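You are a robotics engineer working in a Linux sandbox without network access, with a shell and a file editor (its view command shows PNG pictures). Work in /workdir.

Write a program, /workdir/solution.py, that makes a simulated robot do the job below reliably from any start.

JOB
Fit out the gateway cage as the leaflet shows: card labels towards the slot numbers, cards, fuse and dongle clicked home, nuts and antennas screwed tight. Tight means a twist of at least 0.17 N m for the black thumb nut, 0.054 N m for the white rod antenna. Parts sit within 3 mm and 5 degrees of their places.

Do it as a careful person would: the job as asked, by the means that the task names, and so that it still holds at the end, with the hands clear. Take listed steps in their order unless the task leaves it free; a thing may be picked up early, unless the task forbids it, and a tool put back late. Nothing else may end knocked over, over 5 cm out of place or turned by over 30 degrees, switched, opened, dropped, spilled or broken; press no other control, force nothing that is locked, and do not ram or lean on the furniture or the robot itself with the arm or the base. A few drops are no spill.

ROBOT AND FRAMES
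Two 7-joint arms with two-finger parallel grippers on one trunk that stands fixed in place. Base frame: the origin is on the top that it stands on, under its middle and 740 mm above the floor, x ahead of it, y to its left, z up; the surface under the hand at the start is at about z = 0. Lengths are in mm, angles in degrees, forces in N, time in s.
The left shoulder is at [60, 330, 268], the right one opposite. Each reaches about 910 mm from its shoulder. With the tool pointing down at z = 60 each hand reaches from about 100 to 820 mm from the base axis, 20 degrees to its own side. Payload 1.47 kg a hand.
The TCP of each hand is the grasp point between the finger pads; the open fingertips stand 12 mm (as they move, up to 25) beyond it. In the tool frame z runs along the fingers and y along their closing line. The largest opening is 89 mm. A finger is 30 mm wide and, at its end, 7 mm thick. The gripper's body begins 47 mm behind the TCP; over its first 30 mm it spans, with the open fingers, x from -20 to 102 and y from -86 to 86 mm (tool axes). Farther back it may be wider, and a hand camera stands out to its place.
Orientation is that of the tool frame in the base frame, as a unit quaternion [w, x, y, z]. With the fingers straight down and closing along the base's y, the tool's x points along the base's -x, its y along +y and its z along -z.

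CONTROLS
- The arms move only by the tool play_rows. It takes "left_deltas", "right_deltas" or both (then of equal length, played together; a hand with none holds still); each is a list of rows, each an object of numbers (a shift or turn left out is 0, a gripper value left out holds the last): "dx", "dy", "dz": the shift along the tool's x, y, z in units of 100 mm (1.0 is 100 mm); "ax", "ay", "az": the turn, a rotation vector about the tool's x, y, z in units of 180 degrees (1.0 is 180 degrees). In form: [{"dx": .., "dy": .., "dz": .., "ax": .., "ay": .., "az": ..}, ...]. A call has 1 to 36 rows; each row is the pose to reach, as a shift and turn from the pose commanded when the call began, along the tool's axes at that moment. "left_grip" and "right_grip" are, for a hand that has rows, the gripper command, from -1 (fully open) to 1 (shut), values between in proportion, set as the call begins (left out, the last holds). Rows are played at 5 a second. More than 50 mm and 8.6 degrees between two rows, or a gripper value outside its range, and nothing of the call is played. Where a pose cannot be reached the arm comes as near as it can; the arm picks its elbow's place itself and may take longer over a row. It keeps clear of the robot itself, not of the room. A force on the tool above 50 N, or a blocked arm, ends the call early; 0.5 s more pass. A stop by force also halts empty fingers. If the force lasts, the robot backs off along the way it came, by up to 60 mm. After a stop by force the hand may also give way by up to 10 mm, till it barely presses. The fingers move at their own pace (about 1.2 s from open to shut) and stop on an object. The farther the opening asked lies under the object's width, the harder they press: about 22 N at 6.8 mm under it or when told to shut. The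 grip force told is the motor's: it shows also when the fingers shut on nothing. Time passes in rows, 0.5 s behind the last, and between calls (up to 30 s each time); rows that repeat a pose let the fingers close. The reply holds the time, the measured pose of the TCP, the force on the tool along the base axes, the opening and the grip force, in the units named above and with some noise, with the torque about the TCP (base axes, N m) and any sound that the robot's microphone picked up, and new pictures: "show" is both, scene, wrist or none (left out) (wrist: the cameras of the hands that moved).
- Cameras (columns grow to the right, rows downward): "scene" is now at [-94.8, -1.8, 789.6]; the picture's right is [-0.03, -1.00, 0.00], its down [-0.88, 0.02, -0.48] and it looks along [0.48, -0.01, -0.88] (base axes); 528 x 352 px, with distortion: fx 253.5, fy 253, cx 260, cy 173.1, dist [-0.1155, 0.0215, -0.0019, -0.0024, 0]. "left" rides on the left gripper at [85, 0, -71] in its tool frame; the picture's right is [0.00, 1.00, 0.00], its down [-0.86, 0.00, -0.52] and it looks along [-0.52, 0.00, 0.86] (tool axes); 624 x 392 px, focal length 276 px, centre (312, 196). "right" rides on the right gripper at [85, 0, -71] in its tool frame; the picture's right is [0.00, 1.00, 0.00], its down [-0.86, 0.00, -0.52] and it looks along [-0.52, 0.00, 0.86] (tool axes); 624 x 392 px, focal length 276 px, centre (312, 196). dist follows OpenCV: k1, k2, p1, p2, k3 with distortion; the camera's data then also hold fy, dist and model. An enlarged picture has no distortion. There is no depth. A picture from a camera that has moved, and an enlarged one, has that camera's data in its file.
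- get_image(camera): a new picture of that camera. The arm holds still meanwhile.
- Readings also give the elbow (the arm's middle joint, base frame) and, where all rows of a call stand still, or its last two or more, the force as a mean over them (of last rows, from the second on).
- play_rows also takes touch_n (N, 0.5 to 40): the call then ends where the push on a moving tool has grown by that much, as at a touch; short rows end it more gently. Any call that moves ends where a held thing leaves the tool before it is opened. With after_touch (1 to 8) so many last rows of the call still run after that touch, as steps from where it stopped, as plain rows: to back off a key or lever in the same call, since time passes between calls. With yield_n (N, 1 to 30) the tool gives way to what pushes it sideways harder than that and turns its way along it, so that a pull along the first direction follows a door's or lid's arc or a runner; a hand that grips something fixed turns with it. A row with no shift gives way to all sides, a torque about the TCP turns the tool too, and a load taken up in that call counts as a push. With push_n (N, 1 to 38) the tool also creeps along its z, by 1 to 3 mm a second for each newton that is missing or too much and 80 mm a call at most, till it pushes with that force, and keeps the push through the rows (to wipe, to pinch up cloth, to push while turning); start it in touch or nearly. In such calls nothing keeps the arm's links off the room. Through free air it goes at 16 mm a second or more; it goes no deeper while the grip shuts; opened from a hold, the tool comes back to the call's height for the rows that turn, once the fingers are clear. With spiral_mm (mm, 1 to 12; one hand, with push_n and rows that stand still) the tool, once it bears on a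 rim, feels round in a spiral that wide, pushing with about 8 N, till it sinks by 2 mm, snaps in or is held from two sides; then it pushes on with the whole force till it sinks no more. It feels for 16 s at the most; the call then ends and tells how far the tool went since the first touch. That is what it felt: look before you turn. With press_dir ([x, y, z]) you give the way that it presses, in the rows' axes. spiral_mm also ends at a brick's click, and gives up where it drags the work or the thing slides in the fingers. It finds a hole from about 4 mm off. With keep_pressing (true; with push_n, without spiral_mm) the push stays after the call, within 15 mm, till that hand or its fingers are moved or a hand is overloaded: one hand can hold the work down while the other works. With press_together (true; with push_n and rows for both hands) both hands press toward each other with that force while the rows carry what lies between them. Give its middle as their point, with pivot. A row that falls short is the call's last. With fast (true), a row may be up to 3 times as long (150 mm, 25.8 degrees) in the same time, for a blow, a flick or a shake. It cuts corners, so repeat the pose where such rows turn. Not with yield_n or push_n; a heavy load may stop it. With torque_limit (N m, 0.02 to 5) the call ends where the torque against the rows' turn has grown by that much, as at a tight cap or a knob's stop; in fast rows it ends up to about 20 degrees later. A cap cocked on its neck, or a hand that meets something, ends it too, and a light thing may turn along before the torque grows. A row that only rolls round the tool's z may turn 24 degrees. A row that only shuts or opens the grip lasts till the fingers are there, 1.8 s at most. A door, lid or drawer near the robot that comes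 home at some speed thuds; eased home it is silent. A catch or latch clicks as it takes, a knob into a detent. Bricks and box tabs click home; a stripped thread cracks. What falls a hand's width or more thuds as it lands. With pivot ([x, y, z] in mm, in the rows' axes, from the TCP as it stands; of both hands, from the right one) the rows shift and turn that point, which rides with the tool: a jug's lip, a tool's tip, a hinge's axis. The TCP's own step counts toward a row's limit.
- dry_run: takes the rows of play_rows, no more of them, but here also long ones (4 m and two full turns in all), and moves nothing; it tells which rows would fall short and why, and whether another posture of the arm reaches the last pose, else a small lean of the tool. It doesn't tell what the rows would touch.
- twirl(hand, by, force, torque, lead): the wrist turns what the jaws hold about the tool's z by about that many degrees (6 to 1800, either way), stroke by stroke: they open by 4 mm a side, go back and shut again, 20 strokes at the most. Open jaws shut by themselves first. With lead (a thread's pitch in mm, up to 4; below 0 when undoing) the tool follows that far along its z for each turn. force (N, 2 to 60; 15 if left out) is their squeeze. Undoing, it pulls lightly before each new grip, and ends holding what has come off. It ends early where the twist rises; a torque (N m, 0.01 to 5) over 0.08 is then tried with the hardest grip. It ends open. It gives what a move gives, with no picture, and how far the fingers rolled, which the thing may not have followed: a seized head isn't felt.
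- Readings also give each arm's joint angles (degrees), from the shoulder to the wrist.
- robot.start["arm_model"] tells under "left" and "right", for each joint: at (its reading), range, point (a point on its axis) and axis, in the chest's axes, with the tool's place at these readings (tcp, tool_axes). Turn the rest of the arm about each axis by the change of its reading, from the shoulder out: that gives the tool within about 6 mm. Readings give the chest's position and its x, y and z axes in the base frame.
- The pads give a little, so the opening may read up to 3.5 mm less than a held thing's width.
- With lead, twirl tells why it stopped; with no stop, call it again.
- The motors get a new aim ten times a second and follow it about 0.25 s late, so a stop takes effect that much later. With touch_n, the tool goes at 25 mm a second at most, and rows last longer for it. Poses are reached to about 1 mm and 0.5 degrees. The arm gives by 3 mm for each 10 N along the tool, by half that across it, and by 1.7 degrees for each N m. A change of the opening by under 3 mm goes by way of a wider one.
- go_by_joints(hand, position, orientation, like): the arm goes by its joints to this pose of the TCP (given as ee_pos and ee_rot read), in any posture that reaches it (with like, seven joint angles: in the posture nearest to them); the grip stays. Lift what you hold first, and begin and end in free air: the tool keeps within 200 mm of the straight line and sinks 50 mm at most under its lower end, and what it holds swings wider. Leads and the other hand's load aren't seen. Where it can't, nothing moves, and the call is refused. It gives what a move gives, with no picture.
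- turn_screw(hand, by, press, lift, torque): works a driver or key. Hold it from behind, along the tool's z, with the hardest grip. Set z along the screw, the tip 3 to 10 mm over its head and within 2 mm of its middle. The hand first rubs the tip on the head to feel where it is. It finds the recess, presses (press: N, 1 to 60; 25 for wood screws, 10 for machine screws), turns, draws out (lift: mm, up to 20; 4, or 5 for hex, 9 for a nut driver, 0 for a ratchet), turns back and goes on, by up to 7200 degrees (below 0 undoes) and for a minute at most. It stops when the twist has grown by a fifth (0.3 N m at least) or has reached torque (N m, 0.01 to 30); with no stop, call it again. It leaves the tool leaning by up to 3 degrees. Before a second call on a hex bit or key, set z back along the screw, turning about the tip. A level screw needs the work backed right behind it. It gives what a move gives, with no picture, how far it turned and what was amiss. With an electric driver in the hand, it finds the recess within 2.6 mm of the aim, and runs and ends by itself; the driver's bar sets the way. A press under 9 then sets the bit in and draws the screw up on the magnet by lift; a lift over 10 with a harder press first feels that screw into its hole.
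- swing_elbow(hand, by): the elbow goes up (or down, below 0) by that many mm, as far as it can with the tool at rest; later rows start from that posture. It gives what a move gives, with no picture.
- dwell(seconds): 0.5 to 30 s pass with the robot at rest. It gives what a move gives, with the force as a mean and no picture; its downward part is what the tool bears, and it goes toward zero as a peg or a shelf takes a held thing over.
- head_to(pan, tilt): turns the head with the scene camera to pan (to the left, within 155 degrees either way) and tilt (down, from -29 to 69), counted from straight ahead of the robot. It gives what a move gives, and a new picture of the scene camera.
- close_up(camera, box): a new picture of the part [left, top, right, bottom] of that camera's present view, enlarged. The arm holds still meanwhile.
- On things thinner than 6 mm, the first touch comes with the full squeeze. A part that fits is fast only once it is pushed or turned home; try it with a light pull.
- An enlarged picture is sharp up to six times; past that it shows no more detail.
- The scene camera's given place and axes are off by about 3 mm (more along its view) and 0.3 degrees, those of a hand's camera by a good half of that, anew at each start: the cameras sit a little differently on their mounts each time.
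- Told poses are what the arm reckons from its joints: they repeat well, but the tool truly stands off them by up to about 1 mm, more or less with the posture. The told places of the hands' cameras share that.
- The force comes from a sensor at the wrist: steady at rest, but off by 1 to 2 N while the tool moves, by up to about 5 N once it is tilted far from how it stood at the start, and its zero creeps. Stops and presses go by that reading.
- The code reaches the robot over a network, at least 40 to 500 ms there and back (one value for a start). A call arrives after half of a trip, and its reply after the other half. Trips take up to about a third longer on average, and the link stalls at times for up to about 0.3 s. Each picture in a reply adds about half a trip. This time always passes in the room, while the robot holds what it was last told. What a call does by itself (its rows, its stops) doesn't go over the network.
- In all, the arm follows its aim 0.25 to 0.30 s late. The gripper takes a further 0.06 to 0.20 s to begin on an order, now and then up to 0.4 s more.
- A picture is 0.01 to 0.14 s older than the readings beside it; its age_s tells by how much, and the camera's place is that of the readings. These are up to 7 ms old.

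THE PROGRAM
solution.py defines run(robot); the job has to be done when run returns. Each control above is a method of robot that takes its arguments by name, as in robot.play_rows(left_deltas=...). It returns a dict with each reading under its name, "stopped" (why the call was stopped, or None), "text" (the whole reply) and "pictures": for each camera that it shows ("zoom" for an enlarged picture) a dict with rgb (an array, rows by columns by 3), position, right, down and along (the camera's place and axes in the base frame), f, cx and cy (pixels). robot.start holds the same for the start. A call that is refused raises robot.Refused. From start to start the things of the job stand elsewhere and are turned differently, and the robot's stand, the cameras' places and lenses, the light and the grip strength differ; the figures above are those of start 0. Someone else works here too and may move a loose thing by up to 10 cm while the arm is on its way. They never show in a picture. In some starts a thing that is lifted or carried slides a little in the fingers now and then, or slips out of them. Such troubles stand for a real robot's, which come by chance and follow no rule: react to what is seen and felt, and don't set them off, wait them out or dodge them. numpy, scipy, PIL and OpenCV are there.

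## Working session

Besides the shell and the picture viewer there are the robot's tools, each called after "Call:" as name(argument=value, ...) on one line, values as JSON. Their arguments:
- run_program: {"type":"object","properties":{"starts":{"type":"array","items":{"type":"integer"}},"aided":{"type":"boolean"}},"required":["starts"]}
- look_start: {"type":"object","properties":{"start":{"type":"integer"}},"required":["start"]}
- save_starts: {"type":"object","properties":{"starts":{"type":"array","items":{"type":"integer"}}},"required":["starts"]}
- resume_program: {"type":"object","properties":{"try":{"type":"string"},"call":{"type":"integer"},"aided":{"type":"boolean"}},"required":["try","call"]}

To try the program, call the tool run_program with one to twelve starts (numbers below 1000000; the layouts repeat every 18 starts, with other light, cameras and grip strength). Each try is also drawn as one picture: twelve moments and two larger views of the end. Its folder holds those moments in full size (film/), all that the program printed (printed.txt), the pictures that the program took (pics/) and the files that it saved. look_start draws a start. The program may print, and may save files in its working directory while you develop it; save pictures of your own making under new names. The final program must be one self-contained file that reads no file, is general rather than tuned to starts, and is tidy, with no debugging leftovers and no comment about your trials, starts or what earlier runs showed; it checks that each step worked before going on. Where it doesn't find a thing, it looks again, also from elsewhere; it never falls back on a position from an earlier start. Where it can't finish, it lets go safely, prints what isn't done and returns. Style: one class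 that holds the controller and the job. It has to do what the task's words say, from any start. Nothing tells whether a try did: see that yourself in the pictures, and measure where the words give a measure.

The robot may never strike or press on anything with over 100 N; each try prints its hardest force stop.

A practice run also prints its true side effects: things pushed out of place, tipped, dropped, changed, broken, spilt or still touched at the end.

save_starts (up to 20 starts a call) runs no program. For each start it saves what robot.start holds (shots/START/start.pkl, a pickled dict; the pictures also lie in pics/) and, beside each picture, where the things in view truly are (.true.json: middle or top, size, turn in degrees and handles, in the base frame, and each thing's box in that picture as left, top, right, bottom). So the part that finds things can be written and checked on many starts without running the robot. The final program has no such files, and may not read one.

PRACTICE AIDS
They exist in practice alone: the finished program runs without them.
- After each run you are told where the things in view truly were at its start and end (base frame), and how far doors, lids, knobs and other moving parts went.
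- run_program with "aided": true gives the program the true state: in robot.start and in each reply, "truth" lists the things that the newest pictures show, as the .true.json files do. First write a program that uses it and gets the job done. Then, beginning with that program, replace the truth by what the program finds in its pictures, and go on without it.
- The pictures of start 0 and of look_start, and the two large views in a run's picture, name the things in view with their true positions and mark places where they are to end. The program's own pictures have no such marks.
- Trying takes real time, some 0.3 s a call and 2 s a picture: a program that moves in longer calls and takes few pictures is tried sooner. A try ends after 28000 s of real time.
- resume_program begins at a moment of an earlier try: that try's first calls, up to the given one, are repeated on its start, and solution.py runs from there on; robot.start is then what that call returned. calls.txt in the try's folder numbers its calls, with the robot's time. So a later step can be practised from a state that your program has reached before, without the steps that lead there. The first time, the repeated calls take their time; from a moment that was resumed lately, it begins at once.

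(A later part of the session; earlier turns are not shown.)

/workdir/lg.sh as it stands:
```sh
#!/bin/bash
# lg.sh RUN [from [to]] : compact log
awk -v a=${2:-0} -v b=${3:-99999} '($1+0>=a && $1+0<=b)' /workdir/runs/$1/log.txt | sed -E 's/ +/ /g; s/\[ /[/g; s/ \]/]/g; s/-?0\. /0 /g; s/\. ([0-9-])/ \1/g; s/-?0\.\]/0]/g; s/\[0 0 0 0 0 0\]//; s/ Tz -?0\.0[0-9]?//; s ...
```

Call:
run_program(starts=[54,58,59,61,63,64,65,66,70,71])

```text
start 54: the program ran to its end; ended at 2725 s after 1216 calls; force stops 1, the hardest at 50 N; side effects: none; picture: runs/034_start54/film.png
truly, at the start (base frame, mm): gateway cage middle [336.0, -60.0, 51.0], turned -90.0 degrees; white dust filter middle [408.0, -421.0, 48.0], turned -90.0 degrees; fan cassette middle [397.0, -336.0, 48.0], turned -36.0 degrees; lock bar middle [264.0, 224.0, 16.0], turned -90.0 degrees; red supply card middle [408.0, 185.0, 48.0], turned -90.0 degrees; green input card middle [206.0, -186.0, 12.0], turned 167.0 degrees; yellow radio card middle [489.0, 351.0, 49.0], turned 133.0 degrees; black logic card middle [429.0, -201.0, 38.0], turned -89.0 degrees; green input card middle [359.0, 130.0, 48.0], turned -73.0 degrees; blue network card middle [485.0, 60.0, 12.0], turned -25.0 degrees; orange radio card middle [408.0, 224.0, 48.0], turned -90.0 degrees; black thumb nut middle [189.0, -48.0, 9.0], turned -115.0 degrees; black thumb nut middle [163.0, 206.0, 9.0], turned 164.0 degrees; brown fuse carrier middle [486.0, -75.0, 17.0], turned -39.0 degrees; purple licence dongle middle [286.0, -370.0, 26.0], turned -90.0 degrees; white rod antenna middle [286.0, -265.0, 36.0], turned -90.0 degrees
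truly, at the end (base frame, mm): gateway cage middle [336.0, -60.0, 51.0], turned -90.0 degrees; white dust filter middle [336.0, 37.0, 54.0], turned 90.0 degrees; fan cassette middle [335.0, 17.0, 54.0], turned 90.0 degrees; lock bar middle [288.0, -61.0, 85.0], turned -90.0 degrees; red supply card middle [336.0, -9.0, 54.0], turned -90.0 degrees; green input card middle [336.0, -105.0, 54.0], turned -90.0 degrees; yellow radio card middle [336.0, -57.0, 54.0], turned -90.0 degrees; black logic card middle [336.0, -81.0, 54.0], turned -90.0 degrees; green input card middle [336.0, -33.0, 54.0], turned -90.0 degrees; blue network card middle [336.0, -129.0, 54.0], turned -90.0 degrees; orange radio card middle [336.0, -153.0, 54.0], turned -90.0 degrees; black thumb nut middle [289.0, -175.0, 98.0], turned 124.0 degrees; black thumb nut middle [289.0, 54.0, 98.0], turned 77.0 degrees; brown fuse carrier middle [376.0, -9.0, 97.0], turned -45.0 degrees; purple licence dongle middle [376.0, -81.0, 102.0], turned -92.0 degrees; white rod antenna middle [376.0, -153.0, 116.0], turned -75.0 degrees
the cage is fitted out

start 58: the program ran to its end; ended at 2116 s after 1070 calls; force stops 0; side effects: none; picture: runs/034_start58/film.png
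truly, at the start (base frame, mm): gateway cage middle [336.0, -160.0, 51.0], turned -90.0 degrees; white dust filter middle [408.0, -521.0, 48.0], turned -90.0 degrees; fan cassette middle [504.0, -314.0, 44.0], turned 3.0 degrees; lock bar middle [264.0, 125.0, 16.0], turned -90.0 degrees; red supply card middle [408.0, 85.0, 48.0], turned -90.0 degrees; green input card middle [229.0, -514.0, 17.0], turned 129.0 degrees; yellow radio card middle [204.0, 207.0, 17.0], turned 122.0 degrees; black logic card middle [448.0, -223.0, 11.0], turned -168.0 degrees; green input card middle [408.0, 165.0, 48.0], turned -90.0 degrees; blue network card middle [609.0, 117.0, 8.0], turned -19.0 degrees; orange radio card middle [202.0, -166.0, 8.0], turned -175.0 degrees; black thumb nut middle [298.0, 109.0, 13.0], turned 85.0 degrees; black thumb nut middle [306.0, 205.0, 13.0], turned 10.0 degrees; brown fuse carrier middle [577.0, -516.0, 17.0], turned 164.0 degrees; purple licence dongle middle [289.0, -470.0, 27.0], turned -90.0 degrees; white rod antenna middle [286.0, -365.0, 36.0], turned -90.0 degrees
truly, at the end (base frame, mm): gateway cage middle [336.0, -160.0, 51.0], turned -90.0 degrees; white dust filter middle [336.0, -63.0, 54.0], turned 90.0 degrees; fan cassette middle [335.0, -83.0, 54.0], turned 90.0 degrees; lock bar middle [289.0, -159.0, 85.0], turned -90.0 degrees; red supply card middle [336.0, -109.0, 54.0], turned -90.0 degrees; green input card middle [336.0, -133.0, 54.0], turned -90.0 degrees; yellow radio card middle [336.0, -157.0, 54.0], turned -90.0 degrees; black logic card middle [336.0, -181.0, 54.0], turned -90.0 degrees; green input card middle [336.0, -205.0, 54.0], turned -90.0 degrees; blue network card middle [336.0, -229.0,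 54.0], turned -90.0 degrees; orange radio card middle [336.0, -253.0, 54.0], turned -90.0 degrees; black thumb nut middle [289.0, -46.0, 98.0], turned -1.0 degrees; black thumb nut middle [289.0, -275.0, 98.0], turned -93.0 degrees; brown fuse carrier middle [376.0, -109.0, 97.0], turned -142.0 degrees; purple licence dongle middle [376.0, -181.0, 102.0], turned -90.0 degrees; white rod antenna middle [376.0, -253.0, 116.0], turned -87.0 degrees
the cage is fitted out

start 59: the program ran to its end; ended at 2169 s after 1109 calls; force stops 0; side effects: none; picture: runs/034_start59/film.png
truly, at the start (base frame, mm): gateway cage middle [324.0, -143.0, 51.0], turned -87.0 degrees; white dust filter middle [417.0, -502.0, 48.0], turned -85.0 degrees; fan cassette middle [331.0, -407.0, 48.0], turned -170.0 degrees; lock bar middle [264.0, 125.0, 16.0], turned -90.0 degrees; red supply card middle [408.0, 85.0, 48.0], turned -90.0 degrees; green input card middle [270.0, -614.0, 12.0], turned 90.0 degrees; yellow radio card middle [117.0, 66.0, 21.0], turned -134.0 degrees; black logic card middle [219.0, -348.0, 12.0], turned -176.0 degrees; green input card middle [154.0, 137.0, 8.0], turned 23.0 degrees; blue network card middle [476.0, -126.0, 8.0], turned -177.0 degrees; orange radio card middle [408.0, 125.0, 48.0], turned -90.0 degrees; black thumb nut middle [315.0, 41.0, 13.0], turned 41.0 degrees; black thumb nut middle [422.0, 187.0, 13.0], turned -117.0 degrees; brown fuse carrier middle [403.0, -573.0, 17.0], turned -47.0 degrees; purple licence dongle middle [291.0, -461.0, 26.0], turned -85.0 degrees; white rod antenna middle [282.0, -356.0, 36.0], turned -85.0 degrees
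truly, at the end (base frame, mm): gateway cage middle [324.0, -143.0, 51.0], turned -87.0 degrees; white dust filter middle [319.0, -46.0, 54.0], turned 93.0 degrees; fan cassette middle [319.0, -66.0, 54.0], turned -86.0 degrees; lock bar middle [277.0, -145.0, 85.0], turned -87.0 degrees; red supply card middle [321.0, -92.0, 54.0], turned -87.0 degrees; green input card middle [327.0, -188.0, 54.0], turned -87.0 degrees; yellow radio card middle [324.0, -140.0, 54.0], turned -87.0 degrees; black logic card middle [325.0, -164.0, 54.0], turned -87.0 degrees; green input card middle [322.0, -116.0, 54.0], turned -87.0 degrees; blue network card middle [328.0, -212.0, 54.0], turned -87.0 degrees; orange radio card middle [329.0, -236.0, 54.0], turned -86.0 degrees; black thumb nut middle [284.0, -260.0, 98.0], turned -44.0 degrees; black thumb nut middle [270.0, -31.0, 98.0], turned 118.0 degrees; brown fuse carrier middle [361.0, -90.0, 97.0], turned -16.0 degrees; purple licence dongle middle [365.0, -162.0, 102.0], turned -87.0 degrees; white rod antenna middle [364.0, -138.0, 116.0], turned -43.0 degrees
the cage is fitted out

start 61: the program ran to its end; ended at 2229 s after 1113 calls; force stops 0; side effects: none; picture: runs/034_start61/film.png
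truly, at the start (base frame, mm): gateway cage middle [336.0, 40.0, 51.0], turned -90.0 degrees; white dust filter middle [408.0, -321.0, 48.0], turned -90.0 degrees; fan cassette middle [469.0, -44.0, 44.0], turned -125.0 degrees; lock bar middle [264.0, 325.0, 16.0], turned -90.0 degrees; red supply card middle [208.0, 280.0, 16.0], turned 156.0 degrees; green input card middle [467.0, 112.0, 8.0], turned 48.0 degrees; yellow radio card middle [365.0, 467.0, 12.0], turned 93.0 degrees; black logic card middle [571.0, -277.0, 8.0], turned -155.0 degrees; green input card middle [202.0, 140.0, 8.0], turned -16.0 degrees; blue network card middle [408.0, 245.0, 48.0], turned -90.0 degrees; orange radio card middle [408.0, 325.0, 48.0], turned -90.0 degrees; black thumb nut middle [587.0, 287.0, 9.0], turned 124.0 degrees; black thumb nut middle [214.0, 45.0, 9.0], turned 101.0 degrees; purple licence dongle middle [286.0, -270.0, 26.0], turned -90.0 degrees; white rod antenna middle [286.0, -165.0, 36.0], turned -90.0 degrees; white rod antenna middle [286.0, -215.0, 36.0], turned -90.0 degrees
truly, at the end (base frame, mm): gateway cage middle [333.0, 41.0, 51.0], turned -90.0 degrees; white dust filter middle [334.0, 139.0, 54.0], turned 90.0 degrees; fan cassette middle [333.0, 119.0, 54.0], turned -90.0 degrees; lock bar middle [286.0, 41.0, 85.0], turned 90.0 degrees; red supply card middle [333.0, 92.0, 54.0], turned -90.0 degrees; green input card middle [333.0, 68.0, 54.0], turned -90.0 degrees; yellow radio card middle [333.0, 45.0, 54.0], turned -90.0 degrees; black logic card middle [333.0, 20.0, 54.0], turned -90.0 degrees; green input card middle [333.0, -3.0, 54.0], turned -90.0 degrees; blue network card middle [333.0, -28.0, 54.0], turned -90.0 degrees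; orange radio card middle [333.0, -52.0, 54.0], turned -90.0 degrees; black thumb nut middle [286.0, 156.0, 98.0], turned -76.0 degrees; black thumb nut middle [286.0, -73.0, 98.0], turned 4.0 degrees; brown fuse carrier middle [373.0, 92.0, 97.0], turned 48.0 degrees; purple licence dongle middle [373.0, 20.0, 102.0], turned -90.0 degrees; white rod antenna middle [373.0, 45.0, 116.0], turned -41.0 degrees
the cage is fitted out

start 63: the program ran to its end; ended at 2757 s after 1223 calls; force stops 0; side effects: none; picture: runs/034_start63/film.png
truly, at the start (base frame, mm): gateway cage middle [336.0, -160.0, 51.0], turned -90.0 degrees; white dust filter middle [408.0, -521.0, 48.0], turned -90.0 degrees; fan cassette middle [149.0, -439.0, 44.0], turned -23.0 degrees; lock bar middle [264.0, 125.0, 16.0], turned -90.0 degrees; red supply card middle [408.0, 84.0, 48.0], turned -91.0 degrees; green input card middle [453.0, -162.0, 8.0], turned 177.0 degrees; yellow radio card middle [492.0, 252.0, 49.0], turned -47.0 degrees; black logic card middle [217.0, -114.0, 8.0], turned -16.0 degrees; green input card middle [409.0, 164.0, 48.0], turned -91.0 degrees; blue network card middle [246.0, 35.0, 20.0], turned 180.0 degrees; orange radio card middle [626.0, 118.0, 8.0], turned -1.0 degrees; black thumb nut middle [316.0, 50.0, 13.0], turned 20.0 degrees; black thumb nut middle [160.0, 25.0, 9.0], turned 77.0 degrees; brown fuse carrier middle [419.0, -301.0, 17.0], turned 107.0 degrees; purple licence dongle middle [286.0, -470.0, 26.0], turned -90.0 degrees; white rod antenna middle [286.0, -365.0, 36.0], turned -90.0 degrees
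truly, at the end (base frame, mm): gateway cage middle [336.0, -160.0, 51.0], turned -90.0 degrees; white dust filter middle [337.0, -63.0, 54.0], turned 90.0 degrees; fan cassette middle [336.0, -82.0, 54.0], turned 90.0 degrees; lock bar middle [289.0, -159.0, 85.0], turned -90.0 degrees; red supply card middle [336.0, -109.0, 54.0], turned -90.0 degrees; green input card middle [336.0, -133.0, 54.0], turned -90.0 degrees; yellow radio card middle [336.0, -157.0, 54.0], turned -90.0 degrees; black logic card middle [336.0, -181.0, 54.0], turned -90.0 degrees; green input card middle [336.0, -205.0, 54.0], turned -90.0 degrees; blue network card middle [336.0, -229.0, 54.0], turned -90.0 degrees; orange radio card middle [336.0, -253.0, 54.0], turned -90.0 degrees; black thumb nut middle [289.0, -275.0, 98.0], turned -28.0 degrees; black thumb nut middle [289.0, -46.0, 98.0], turned 8.0 degrees; brown fuse carrier middle [376.0, -109.0, 97.0], turned 117.0 degrees; purple licence dongle middle [376.0, -181.0, 102.0], turned -90.0 degrees; white rod antenna middle [376.0, -253.0, 116.0], turned -65.0 degrees
the cage is fitted out

start 64: the program ran to its end; ended at 2602 s after 1114 calls; force stops 0; side effects: none; picture: runs/034_start64/film.png
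truly, at the start (base frame, mm): gateway cage middle [336.0, -60.0, 51.0], turned -90.0 degrees; white dust filter middle [408.0, -421.0, 48.0], turned -90.0 degrees; fan cassette middle [408.0, -365.0, 48.0], turned -90.0 degrees; lock bar middle [264.0, 225.0, 16.0], turned -90.0 degrees; red supply card middle [417.0, 269.0, 28.0], turned 167.0 degrees; green input card middle [66.0, -179.0, 8.0], turned 165.0 degrees; yellow radio card middle [199.0, 174.0, 12.0], turned -160.0 degrees; black logic card middle [408.0, -309.0, 48.0], turned -90.0 degrees; green input card middle [405.0, 364.0, 11.0], turned 87.0 degrees; blue network card middle [179.0, -23.0, 8.0], turned 155.0 degrees; orange radio card middle [483.0, -123.0, 8.0], turned -164.0 degrees; black thumb nut middle [605.0, 189.0, 9.0], turned 79.0 degrees; black thumb nut middle [463.0, -33.0, 9.0], turned -92.0 degrees; brown fuse carrier middle [321.0, -361.0, 21.0], turned 36.0 degrees; purple licence dongle middle [286.0, -370.0, 26.0], turned -90.0 degrees; white rod antenna middle [286.0, -265.0, 36.0], turned -90.0 degrees
truly, at the end (base frame, mm): gateway cage middle [336.0, -60.0, 51.0], turned -90.0 degrees; white dust filter middle [336.0, 37.0, 54.0], turned 90.0 degrees; fan cassette middle [336.0, 18.0, 54.0], turned -90.0 degrees; lock bar middle [289.0, -60.0, 85.0], turned -90.0 degrees; red supply card middle [336.0, -9.0, 54.0], turned -90.0 degrees; green input card middle [336.0, -33.0, 54.0], turned -90.0 degrees; yellow radio card middle [336.0, -57.0, 54.0], turned -90.0 degrees; black logic card middle [336.0, -81.0, 54.0], turned -90.0 degrees; green input card middle [336.0, -105.0, 54.0], turned -90.0 degrees; blue network card middle [336.0, -129.0, 54.0], turned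 -90.0 degrees; orange radio card middle [336.0, -153.0, 54.0], turned -90.0 degrees; black thumb nut middle [289.0, -174.0, 98.0], turned -17.0 degrees; black thumb nut middle [289.0, 55.0, 98.0], turned -138.0 degrees; brown fuse carrier middle [376.0, -9.0, 97.0], turned 28.0 degrees; purple licence dongle middle [376.0, -81.0, 102.0], turned -92.0 degrees; white rod antenna middle [376.0, -153.0, 116.0], turned -61.0 degrees
the cage is fitted out

start 65: the program ran to its end; ended at 2958 s after 1318 calls; force stops 0; side effects: none; picture: runs/034_start65/film.png
truly, at the start (base frame, mm): gateway cage middle [247.0, 28.0, 51.0], turned -3.0 degrees; white dust filter middle [358.0, -371.0, 48.0], turned -90.0 degrees; fan cassette middle [387.0, -252.0, 48.0], turned 8.0 degrees; lock bar middle [214.0, 275.0, 16.0], turned -90.0 degrees; red supply card middle [358.0, 235.0, 48.0], turned -90.0 degrees; green input card middle [434.0, -123.0, 8.0], turned -80.0 degrees; yellow radio card middle [603.0, 275.0, 8.0], turned -33.0 degrees; black logic card middle [153.0, -164.0, 12.0], turned 136.0 degrees; green input card middle [455.0, 81.0, 8.0], turned 0.0 degrees; blue network card middle [281.0, 291.0, 44.0], turned -17.0 degrees; orange radio card middle [358.0, 274.0, 48.0], turned -90.0 degrees; black thumb nut middle [74.0, 146.0, 9.0], turned 120.0 degrees; black thumb nut middle [148.0, 199.0, 9.0], turned -1.0 degrees; brown fuse carrier middle [29.0, -222.0, 17.0], turned 173.0 degrees; purple licence dongle middle [236.0, -320.0, 26.0], turned -90.0 degrees; white rod antenna middle [236.0, -215.0, 36.0], turned -90.0 degrees
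truly, at the end (base frame, mm): gateway cage middle [247.0, 28.0, 51.0], turned -3.0 degrees; white dust filter middle [150.0, 34.0, 54.0], turned 177.0 degrees; fan cassette middle [169.0, 32.0, 54.0], turned -3.0 degrees; lock bar middle [244.0, -19.0, 85.0], turned -3.0 degrees; red supply card middle [196.0, 31.0, 54.0], turned -3.0 degrees; green input card middle [292.0, 26.0, 54.0], turned -3.0 degrees; yellow radio card middle [244.0, 28.0, 54.0], turned -3.0 degrees; black logic card middle [268.0, 27.0, 54.0], turned -3.0 degrees; green input card middle [220.0, 30.0, 54.0], turned -3.0 degrees; blue network card middle [316.0, 24.0, 54.0], turned -3.0 degrees; orange radio card middle [340.0, 23.0, 54.0], turned -3.0 degrees; black thumb nut middle [359.0, -25.0, 98.0], turned 13.0 degrees; black thumb nut middle [130.0, -13.0, 98.0], turned -13.0 degrees; brown fuse carrier middle [198.0, 71.0, 97.0], turned -127.0 degrees; purple licence dongle middle [270.0, 67.0, 102.0], turned -2.0 degrees; white rod antenna middle [246.0, 68.0, 116.0], turned -112.0 degrees
the cage is fitted out

start 66: the program ran to its end; ended at 2264 s after 1069 calls; force stops 0; side effects: none; picture: runs/034_start66/film.png
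truly, at the start (base frame, mm): gateway cage middle [336.0, -60.0, 51.0], turned -90.0 degrees; white dust filter middle [403.0, -419.0, 48.0], turned -91.0 degrees; fan cassette middle [198.0, -168.0, 44.0], turned -73.0 degrees; lock bar middle [264.0, 225.0, 16.0], turned -90.0 degrees; red supply card middle [408.0, 185.0, 48.0], turned -90.0 degrees; green input card middle [530.0, -317.0, 12.0], turned 26.0 degrees; yellow radio card middle [205.0, 269.0, 12.0], turned -171.0 degrees; black logic card middle [441.0, -342.0, 48.0], turned -11.0 degrees; green input card middle [417.0, 419.0, 10.0], turned 80.0 degrees; blue network card middle [223.0, 52.0, 8.0], turned 171.0 degrees; orange radio card middle [474.0, -13.0, 8.0], turned 162.0 degrees; black thumb nut middle [300.0, 366.0, 9.0], turned 98.0 degrees; black thumb nut middle [190.0, -98.0, 9.0], turned -138.0 degrees; brown fuse carrier middle [247.0, -473.0, 17.0], turned 83.0 degrees; purple licence dongle middle [282.0, -365.0, 26.0], turned -91.0 degrees; white rod antenna middle [284.0, -260.0, 36.0], turned -91.0 degrees
truly, at the end (base frame, mm): gateway cage middle [336.0, -60.0, 51.0], turned -90.0 degrees; white dust filter middle [336.0, 37.0, 54.0], turned 90.0 degrees; fan cassette middle [336.0, 17.0, 54.0], turned -90.0 degrees; lock bar middle [290.0, -59.0, 85.0], turned -90.0 degrees; red supply card middle [336.0, -9.0, 54.0], turned -90.0 degrees; green input card middle [336.0, -105.0, 54.0], turned -90.0 degrees; yellow radio card middle [336.0, -57.0, 54.0], turned -90.0 degrees; black logic card middle [336.0, -81.0, 54.0], turned -90.0 degrees; green input card middle [336.0, -33.0, 54.0], turned -90.0 degrees; blue network card middle [336.0, -129.0, 54.0], turned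 -90.0 degrees; orange radio card middle [336.0, -153.0, 54.0], turned -90.0 degrees; black thumb nut middle [289.0, -174.0, 98.0], turned 84.0 degrees; black thumb nut middle [289.0, 55.0, 98.0], turned -151.0 degrees; brown fuse carrier middle [376.0, -9.0, 97.0], turned 114.0 degrees; purple licence dongle middle [376.0, -81.0, 102.0], turned -90.0 degrees; white rod antenna middle [376.0, -153.0, 116.0], turned -76.0 degrees
the cage is fitted out

start 70: the program ran to its end; ended at 2573 s after 1077 calls; force stops 0; side effects: none; picture: runs/034_start70/film.png
truly, at the start (base frame, mm): gateway cage middle [305.0, -196.0, 51.0], turned 151.0 degrees; white dust filter middle [408.0, -521.0, 48.0], turned -90.0 degrees; fan cassette middle [408.0, -465.0, 48.0], turned -90.0 degrees; lock bar middle [264.0, 125.0, 16.0], turned -90.0 degrees; red supply card middle [408.0, 85.0, 48.0], turned -90.0 degrees; green input card middle [498.0, -242.0, 8.0], turned 180.0 degrees; yellow radio card middle [183.0, 172.0, 12.0], turned 118.0 degrees; black logic card middle [233.0, -389.0, 13.0], turned 175.0 degrees; green input card middle [408.0, 165.0, 48.0], turned -90.0 degrees; blue network card middle [320.0, -39.0, 12.0], turned -103.0 degrees; orange radio card middle [408.0, 125.0, 48.0], turned -90.0 degrees; black thumb nut middle [156.0, -21.0, 9.0], turned -173.0 degrees; black thumb nut middle [514.0, 4.0, 9.0], turned 97.0 degrees; brown fuse carrier middle [434.0, -346.0, 21.0], turned 106.0 degrees; purple licence dongle middle [286.0, -470.0, 26.0], turned -90.0 degrees; white rod antenna middle [287.0, -364.0, 36.0], turned -90.0 degrees
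truly, at the end (base frame, mm): gateway cage middle [305.0, -196.0, 51.0], turned 151.0 degrees; white dust filter middle [390.0, -243.0, 54.0], turned -29.0 degrees; fan cassette middle [372.0, -234.0, 54.0], turned -29.0 degrees; lock bar middle [328.0, -155.0, 85.0], turned 151.0 degrees; red supply card middle [350.0, -221.0, 54.0], turned 151.0 degrees; green input card middle [329.0, -209.0, 54.0], turned 151.0 degrees; yellow radio card middle [308.0, -198.0, 54.0], turned 151.0 degrees; black logic card middle [287.0, -186.0, 54.0], turned 151.0 degrees; green input card middle [266.0, -175.0, 54.0], turned 151.0 degrees; blue network card middle [245.0, -163.0, 54.0], turned 151.0 degrees; orange radio card middle [224.0, -151.0, 54.0], turned 151.0 degrees; black thumb nut middle [228.0, -100.0, 98.0], turned 71.0 degrees; black thumb nut middle [428.0, -211.0, 98.0], turned 19.0 degrees; brown fuse carrier middle [330.0, -256.0, 97.0], turned 152.0 degrees; purple licence dongle middle [268.0, -221.0, 102.0], turned -29.0 degrees; white rod antenna middle [204.0, -186.0, 116.0], turned -57.0 degrees
the cage is fitted out

start 71: the program ran to its end; ended at 2363 s after 1122 calls; force stops 0; side effects: none; picture: runs/034_start71/film.png
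truly, at the start (base frame, mm): gateway cage middle [296.0, -162.0, 51.0], turned -81.0 degrees; white dust filter middle [408.0, -521.0, 48.0], turned -90.0 degrees; fan cassette middle [404.0, -594.0, 44.0], turned 81.0 degrees; lock bar middle [264.0, 125.0, 16.0], turned -90.0 degrees; red supply card middle [408.0, 85.0, 48.0], turned -90.0 degrees; green input card middle [455.0, -257.0, 8.0], turned -102.0 degrees; yellow radio card middle [554.0, 279.0, 8.0], turned 74.0 degrees; black logic card middle [445.0, -400.0, 48.0], turned 11.0 degrees; green input card middle [408.0, 165.0, 48.0], turned -90.0 degrees; blue network card middle [197.0, 178.0, 14.0], turned -157.0 degrees; orange radio card middle [461.0, -162.0, 8.0], turned -153.0 degrees; black thumb nut middle [375.0, 20.0, 13.0], turned 98.0 degrees; black thumb nut middle [183.0, 44.0, 9.0], turned -167.0 degrees; brown fuse carrier middle [249.0, -610.0, 17.0], turned -139.0 degrees; purple licence dongle middle [286.0, -470.0, 26.0], turned -90.0 degrees; white rod antenna middle [286.0, -365.0, 36.0], turned -90.0 degrees
truly, at the end (base frame, mm): gateway cage middle [296.0, -162.0, 51.0], turned -81.0 degrees; white dust filter middle [282.0, -66.0, 54.0], turned 99.0 degrees; fan cassette middle [284.0, -86.0, 54.0], turned 99.0 degrees; lock bar middle [249.0, -170.0, 85.0], turned 99.0 degrees; red supply card middle [288.0, -112.0, 54.0], turned -81.0 degrees; green input card middle [303.0, -207.0, 54.0], turned -81.0 degrees; yellow radio card middle [296.0, -159.0, 54.0], turned -81.0 degrees; black logic card middle [300.0, -183.0, 54.0], turned -81.0 degrees; green input card middle [292.0, -135.0, 54.0], turned -81.0 degrees; blue network card middle [307.0, -230.0, 54.0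], turned -81.0 degrees; orange radio card middle [311.0, -254.0, 54.0], turned -81.0 degrees; black thumb nut middle [268.0, -283.0, 98.0], turned -69.0 degrees; black thumb nut middle [232.0, -56.0, 98.0], turned 135.0 degrees; brown fuse carrier middle [328.0, -106.0, 97.0], turned -43.0 degrees; purple licence dongle middle [339.0, -177.0, 102.0], turned -81.0 degrees; white rod antenna middle [350.0, -248.0, 116.0], turned -97.0 degrees
the cage is fitted out
```

```bash
cd /workdir; cp -r src src_034; for r in runs/034*; do echo "== $r"; grep SAY $r/log.txt | grep -v "is fitted" | cut -c1-120 | head -12; done; grep -h "passed its limit" runs/034*/log.txt | cut -c1-200
```

```text
== runs/034_start54
447 828 SAY the yellow card of slot 3 was caught and has to be grasped anew
507 950 SAY the yellow card of slot 3 was caught and has to be grasped anew
== runs/034_start58
== runs/034_start59
718 1067 SAY the nut 1 slipped out of the fingers
== runs/034_start61
325 508 SAY there was no way to grasp the red card of slot 1
== runs/034_start63
472 890 SAY the yellow card of slot 3 was caught and has to be grasped anew
700 1303 SAY the fingers didn't get round the green card of slot 5
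718 1337 SAY the green card of slot 5 slipped out of the fingers
== runs/034_start64
== runs/034_start65
167 310 SAY the fan doesn't sit in its place
924 1932 SAY the fingers didn't get round the fuse
942 1979 SAY the fingers didn't get round the fuse
969 2049 SAY a move was stopped: stopped in row 4 (right hand): the arm was blocked (arm near the robot's body); the com
970 2050 SAY a move was stopped: stopped in row 2 (right hand): the arm was blocked (arm near the robot's body); the com
971 2051 SAY a move was stopped: stopped in row 1 (right hand): the arm was blocked (arm near the robot's body); the com
== runs/034_start66
== runs/034_start70
== runs/034_start71
543 882 SAY the blue card of slot 6 slipped out of the fingers
544 883 SAY a move was stopped: stopped in row 2 (right hand): the held thing left the tool; the commanded pose is now t
934 1803 SAY the dongle slipped out of the fingers
935 1804 SAY a move was stopped: stopped (right hand): the held thing left the tool; the commanded pose is now the measu
421 777  . play l [-0.  -3.5  0.  -2.   0.  -0. ] {'push_n': 6} @ [479.3 359.9 105.2] F [ 1.2  1.4 -0.3] w 13.2 28.3 Tz 0.21 | row 4 (right hand): the force on the tool passed its limit at 50 N (the r
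```

```bash
cd /workdir; W=150 ./lg.sh 034_start54 404 447 | grep -v REFUSED; echo ...;  W=130 ./lg.sh 034_start54 470 507 | grep -v REFUSED | grep -v go_b
```

```text
404 737 l [0.3 0.2 9.1 0 0 0] {touch_n: 10} @ [488.2 350.8 103.9] F [1.4 1.9 -3.1] w 30.0 27.7
405 739 l  {g0.14} @ [488.3 350.4 104.8] F [0 0.1 -0.5] w 37.9 0.1
406 741 l [0 0 -35 0 0 0]  @ [488.8 350.5 140] F [-0.1 0.1 -0.2] w 37.9 0.1
407 744 . go_b l [-2 -3 -1 132 0 52 40]  @ [488.3 350.8 163.4] F [0.1 0.1 -0.6] w 37.9 0.0
408 747 r  {g1.0} @ [262.3 -424.4 664.5] F [0.6 0 -0.8] w 0.0 22.0
409 749 . go_b r [5 -7 1 78 7 88 87.]  @ [528.9 -247.2 547.1] F [0.2 -0.2 -0.8] w 0.0 21.9
410 751 . go_b r [56 31 0 88 16 45 136.]  @ [415.6 245.4 179.2] F [0.2 -0.1 -1.1] w 0.0 22.1
411 758 r [0.4 -0.4 149.8 -0.1 0 0.1] {touch_n: 6} @ [416.7 296.1 38.1] F [-0.3 0.1 -1.] w 0.0 22.2
412 760 r [4.9 0.2 14 -0.2 0.1 0] {touch_n: 4} @ [416.8 296 31.5] F [0 -0.5 -0.5] w 0.0 22.1 | row 7 (right hand): TOUCH 
413 762 r  {push_n: 33, keep_pressing: True} @ [419.7 301.8 31.3] F [-7.8 -19.4 27.2] w 0.0 22.2
414 764 l [1 -0.3 33.4 0.1 -0.2 -0.3] {touch_n: 8} @ [487.8 351.2 130.1] F [0.1 0.3 -0.3] w 37.9 0.1
415 767 l [0.2 0.1 26.7 0.1 -0.2 -0.3] {touch_n: 5} @ [488.7 351.2 102.8] F [0.2 0.4 -0.4] w 37.9 0.1
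416 768 l [-0.6 -0.4 -0.6 0.1 -0.2 0.4]  @ [488.1 350.8 104.4] F [0.4 -0.2 -0.1] w 37.9 0.1
417 770 l  {g1.0} @ [488.1 350.8 104.4] F [2.3 -1.2 -0.4] w 12.0 27.8
418 772 l [0 -3.4 0 -2 0 0] {push_n: 6} @ [485.1 355.2 104.7] F [3.2 3.8 -4.4] w 12.0 28.3 Tz 0.11
419 773 l [0 -3.4 0.2 -2 0 0] {push_n: 6} @ [483.5 356.2 104.8] F [6.2 0.5 -7.6] w 12.5 27.9
420 775 l [0 -3.5 0.1 -2 0 0] {push_n: 6} @ [482.2 357.2 104.9] F [5.8 -2.6 -3.5] w 12.5 27.8
421 777 l [0 -3.5 0 -2 0 0] {push_n: 6} @ [479.3 359.9 105.2] F [1.2 1.4 -0.3] w 13.2 28.3 Tz 0.21 | row 4 (right hand): the force on the tool passed 
422 778 l [0 -3.5 0.1 -2 0 0] {push_n: 6} @ [477.9 361.3 107.8] F [2.2 -0.5 -4.6] w 13.2 28.0 Tz 0.27 | [stops so far: 1, the hardest at 50 N]
423 780 l [0 -3.6 0 -2 0 0] {push_n: 6} @ [476.4 364.2 109.4] F [2.8 -2.1 -4.3] w 13.7 28.1 Tz 0.39 | [stops so far: 1, the hardest at 50 N]
424 782 l [0 -3.7 0 -2 0 0] {push_n: 6} @ [474.6 365.9 110.4] F [3.8 -2.5 -4.4] w 13.9 27.8 Tz 0.39 | [stops so far: 1, the hardest at 50 N]
425 784 l [0 -3.7 0 -2 0 0] {push_n: 6} @ [472.2 368.6 111.2] F [4.7 -3.3 -4.5] w 13.9 27.5 Tz 0.42 | [stops so far: 1, the hardest at 50 N]
426 785 l [0 -3.8 0 -2 0 0] {push_n: 6} @ [468.5 371.7 110.6] F [3.3 -2.3 -5.2] w 14.9 27.7 Tz 0.47 | [stops so far: 1, the hardest at 50 N]
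427 787 l [0 -3.8 0 -2 0 0] {push_n: 6} @ [467.3 373.7 111.6] F [4.8 -2.9 -5.4] w 14.9 27.8 Tz 0.41 | [stops so far: 1, the hardest at 50 N]
428 789 l [0 -3.8 -0.1 -2 0 0] {push_n: 6} @ [465.4 375.8 111.8] F [5.7 -3.2 -4.9] w 15.1 27.7 Tz 0.52 | [stops so far: 1, the hardest at 50 N]
429 790 l [0 -3.9 -0.1 -2 0 0] {push_n: 6} @ [462.2 379.5 111.6] F [6.3 -2.8 -5.1] w 15.6 27.8 Tz 0.43 | [stops so far: 1, the hardest at 50 N]
430 792 l [0 -3.9 -0.1 -2 0 0] {push_n: 6} @ [458.9 381.9 110.6] F [4.3 -2.1 -5.8] w 15.6 27.5 Tz 0.39 | [stops so far: 1, the hardest at 50 N]
431 794 l [0 -3.9 -0.1 -2 0 0] {push_n: 6} @ [457.3 384 110.9] F [5.7 -3.3 -5.] w 16.1 27.7 Tz 0.56 | [stops so far: 1, the hardest at 50 N]
432 796 l [0 -4 -0.2 -2 0 0] {push_n: 6} @ [454 387.7 109.8] F [2.7 -1.5 -5.6] w 16.3 27.6 Tz 0.53 | [stops so far: 1, the hardest at 50 N]
433 798 l [0.1 -4 -0.1 -2 0 0] {push_n: 6} @ [452.5 389.4 109.4] F [5 -3 -4.9] w 16.3 28.2 Tz 0.5 | [stops so far: 1, the hardest at 50 N]
434 800 l [0.1 -4 -0.2 -2 0 0] {push_n: 6} @ [449.5 391.8 109.1] F [4.7 -4.2 -4.5] w 16.8 28.1 Tz 0.46 | [stops so far: 1, the hardest at 50 N]
435 801 l [0.1 -4.1 -0.2 -2 0 0] {push_n: 6} @ [447.5 393.6 109.1] F [4.4 -5.2 -4.4] w 16.8 27.7 Tz 0.44 | [stops so far: 1, the hardest at 50 N]
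436 806 l [-0.5 45.2 37.9 34.4 -0.3 1.] {touch_n: 35} @ [485.7 357.9 110.7] F [-5.9 8.4 8.9] w 12.5 27.8 Tz -0.41 | [stops so far: 1, the hardest at 5
437 809 l  {g0.54} @ [485.7 358.2 110.5] F [0.1 0.3 -0.7] w 19.9 0.1 | [stops so far: 1, the hardest at 50 N]
438 811 l [0 0 -35 0 0 0]  @ [485.3 353.8 140.8] F [0.2 0 -0.5] w 19.9 0.0 | [stops so far: 1, the hardest at 50 N]
439 814 r [0 0 -150 0 0 0]  @ [417.8 255.9 171.3] F [0 -0.1 -1.] w 0.0 21.9 | [stops so far: 1, the hardest at 50 N]
440 816 . go_b r [30 12 0 81 11 68 111.]  @ [574.1 6.5 393.] F [0.1 -0.4 -1.4] w 0.0 21.6 | [stops so far: 1, the hardest at 50 N]
441 819 . go_b r [-25 -32 0 72 0 115 60]  @ [262.7 -424.5 665.2] F [0.6 0.2 -1.] w 0.0 22.0 | [stops so far: 1, the hardest at 50 N]
442 822 . go_b l [16 0 17 116 -14 76 32.]  @ [440.8 152.3 229.] F [0 0.2 0] w 19.9 0.1 | [stops so far: 1, the hardest at 50 N]
445 827 . go_b l [49 -28 1 140 -18 75 -65.]  @ [307.9 142.9 251.3] F [-0.1 0.4 0.3] w 19.9 0.0 | [stops so far: 1, the hardest at 50 N]
447 828 JUDGE tray 2 merit 0.63 score 0.69 n 1067 at [352 238.8 18.2] up 1.00 fc 20 moved [-13.9 -4.2 1.2 0.1 -0.1 -1.7]
447 828 SAY the yellow card of slot 3 was caught and has to be grasped anew
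447 828 DUMP cpu 104
447 828 PART yellow card of slot 3
...
471 879 r [-1.5 -0.6 149.6 0 0 0.2] {touch_n: 6} @ [413.8 288.6 41.2] F [0.8 1.1 0.6] w 0.0 21.7 | [stops so far: 1, the hardest a
472 881 r [5.7 0.1 15.7 -0.1 -0.1 0] {touch_n: 4} @ [413.5 289.5 36.5] F [1.4 3.3 -0.3] w 0.0 21.8 Tz 0.1 | row 6 (right hand): TO
473 882 r  {push_n: 33, keep_pressing: True} @ [416.1 294.8 31.4] F [-8.5 -16.8 24.6] w 0.0 22.4 | [stops so far: 1, the hardest a
474 885 l [-1 -0.4 33.2 0 -0.1 -0.1] {touch_n: 8} @ [486.1 358.1 131.4] F [0.3 0.5 -0.5] w 37.9 0.1 | [stops so far: 1, the hardes
475 888 l [0.1 -0.4 27.1 0 0 -0.1] {touch_n: 5} @ [486.3 358.6 104.3] F [0.4 0.2 -0.5] w 37.9 0.1 | [stops so far: 1, the hardest 
476 890 l  {g1.0} @ [486.6 358.1 104.5] F [1.8 -1.6 -0.4] w 12.0 27.5 | [stops so far: 1, the hardest at 50 N]
477 891 l [0 -3.4 0 -2 0 0] {push_n: 6} @ [483.9 363.8 104.8] F [4.5 3.1 -6.4] w 12.0 28.0 | [stops so far: 1, the hardest at 50 N
478 893 l [0 -3.4 0.2 -2 0 0] {push_n: 6} @ [482.4 365.1 104.9] F [6.1 0.6 -6.2] w 12.5 27.7 | [stops so far: 1, the hardest at 50
479 894 l [0 -3.4 0.1 -2 0 0] {push_n: 6} @ [480.4 366.2 104.9] F [6.5 -2.5 -4.8] w 12.5 27.6 | [stops so far: 1, the hardest at 5
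480 896 l [0 -3.4 0.1 -2 0 0] {push_n: 6} @ [479.3 367.8 104.9] F [7.8 -3.9 -5.3] w 12.7 27.7 | [stops so far: 1, the hardest at 5
481 898 l [0 -3.4 0 -2 0 0] {push_n: 6} @ [477 370.6 104.7] F [5.3 -1.4 -0.3] w 13.2 28.8 Tz 0.46 | [stops so far: 1, the hardest 
482 900 l [0 -3.5 0 -2 0 0] {push_n: 6} @ [475.8 372.8 105.2] F [9.5 -3.6 -6.1] w 13.9 28.6 Tz 0.28 | [stops so far: 1, the hardes
483 901 l [0 -3.5 0 -2 0 0] {push_n: 6} @ [474.1 374.5 105.1] F [10.2 -6.4 -3.9] w 13.9 28.4 Tz 0.35 | [stops so far: 1, the harde
484 903 l [0 -3.5 0 -2 0 0] {push_n: 6} @ [472.4 375.8 105.1] F [12 -8.1 -4.] w 14.4 27.9 Tz 0.2 | [stops so far: 1, the hardest a
485 905 l [0 -3.5 -0.1 -2 0 0] {push_n: 6} @ [468.5 380.5 105.8] F [8.2 -5.1 -4.5] w 15.1 28.2 Tz 0.59 | [stops so far: 1, the har
486 906 l [0.1 -3.6 0 -2 0 0] {push_n: 6} @ [467.2 381.6 105.7] F [10.4 -5.9 -5.3] w 15.1 28.1 Tz 0.48 | [stops so far: 1, the har
487 908 l [0.1 -3.6 -0.1 -2 0 0] {push_n: 6} @ [464.3 384.2 105.6] F [8.9 -7.2 -3.9] w 15.1 27.6 Tz 0.49 | [stops so far: 1, the h
488 910 l [0 -3.6 -0.1 -2 0 0] {push_n: 6} @ [461 387.9 106.] F [6.5 -4.9 -4.7] w 14.9 28.0 Tz 0.35 | [stops so far: 1, the hardes
489 912 l [0.1 -3.7 -0.1 -2 0 0] {push_n: 6} @ [456.2 391.9 106.5] F [0.6 -1.1 -3.8] w 14.4 28.0 Tz 0.16 | [stops so far: 1, the h
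490 913 l [0 -3.8 0 -2 0 0] {push_n: 6} @ [454.4 396.3 111.7] F [-1.9 2.4 -1.7] w 14.4 27.4 Tz -0.1 | [stops so far: 1, the hardes
491 918 r [0 0 -150 0 0 0]  @ [412.8 251.2 143.4] F [0.1 0.6 -0.7] w 0.0 22.2 | [stops so far: 1, the hardest at 50 N]
492 920 l [1.3 47.4 -88.7 0 0 0]  @ [454.4 395.4 212.7] F [-0.3 0.6 -1.5] w 12.5 27.9 | [stops so far: 1, the hardest at 50 N]
497 935 l [-0.1 76.6 85.3 0 0 0] {touch_n: 5} @ [227.7 337.3 83.5] F [1.4 0.5 -2.1] w 12.5 27.8 | [stops so far: 1, the hardest at
498 937 l [-0.3 16.7 18.8 0.2 -0.1 -0.2] {touch_n: 3} @ [228.3 337.2 76.4] F [1.6 0.9 -2.3] w 12.5 27.7 Tz 0.11 | row 7 (left hand
499 939 l  {g0.54} @ [228.2 337.2 76.1] F [1.4 0.9 -1.8] w 20.4 0.2 Tz 0.12 | [stops so far: 1, the hardest at 50 N]
500 941 l [0 0 -35 0 0 0]  @ [251 336.7 101.8] F [1.4 0.7 -1.9] w 20.4 0.0 Tz 0.1 | [stops so far: 1, the hardest at 50 N]
501 942 l [0 -35.2 -39.5 0 0 0]  @ [251.5 336.9 155.] F [1.8 0.6 -1.2] w 20.4 0.1 | [stops so far: 1, the hardest at 50 N]
507 950 JUDGE tray 2 merit 0.57 score 0.63 n 1179 at [351.3 237.3 17.6] up 1.00 fc 20 moved [1.7 -0.6 -0.6 -0.1 -0.4 0.5]
507 950 SAY the yellow card of slot 3 was caught and has to be grasped anew
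507 950 DUMP cpu 108
507 950 PART yellow card of slot 3
```

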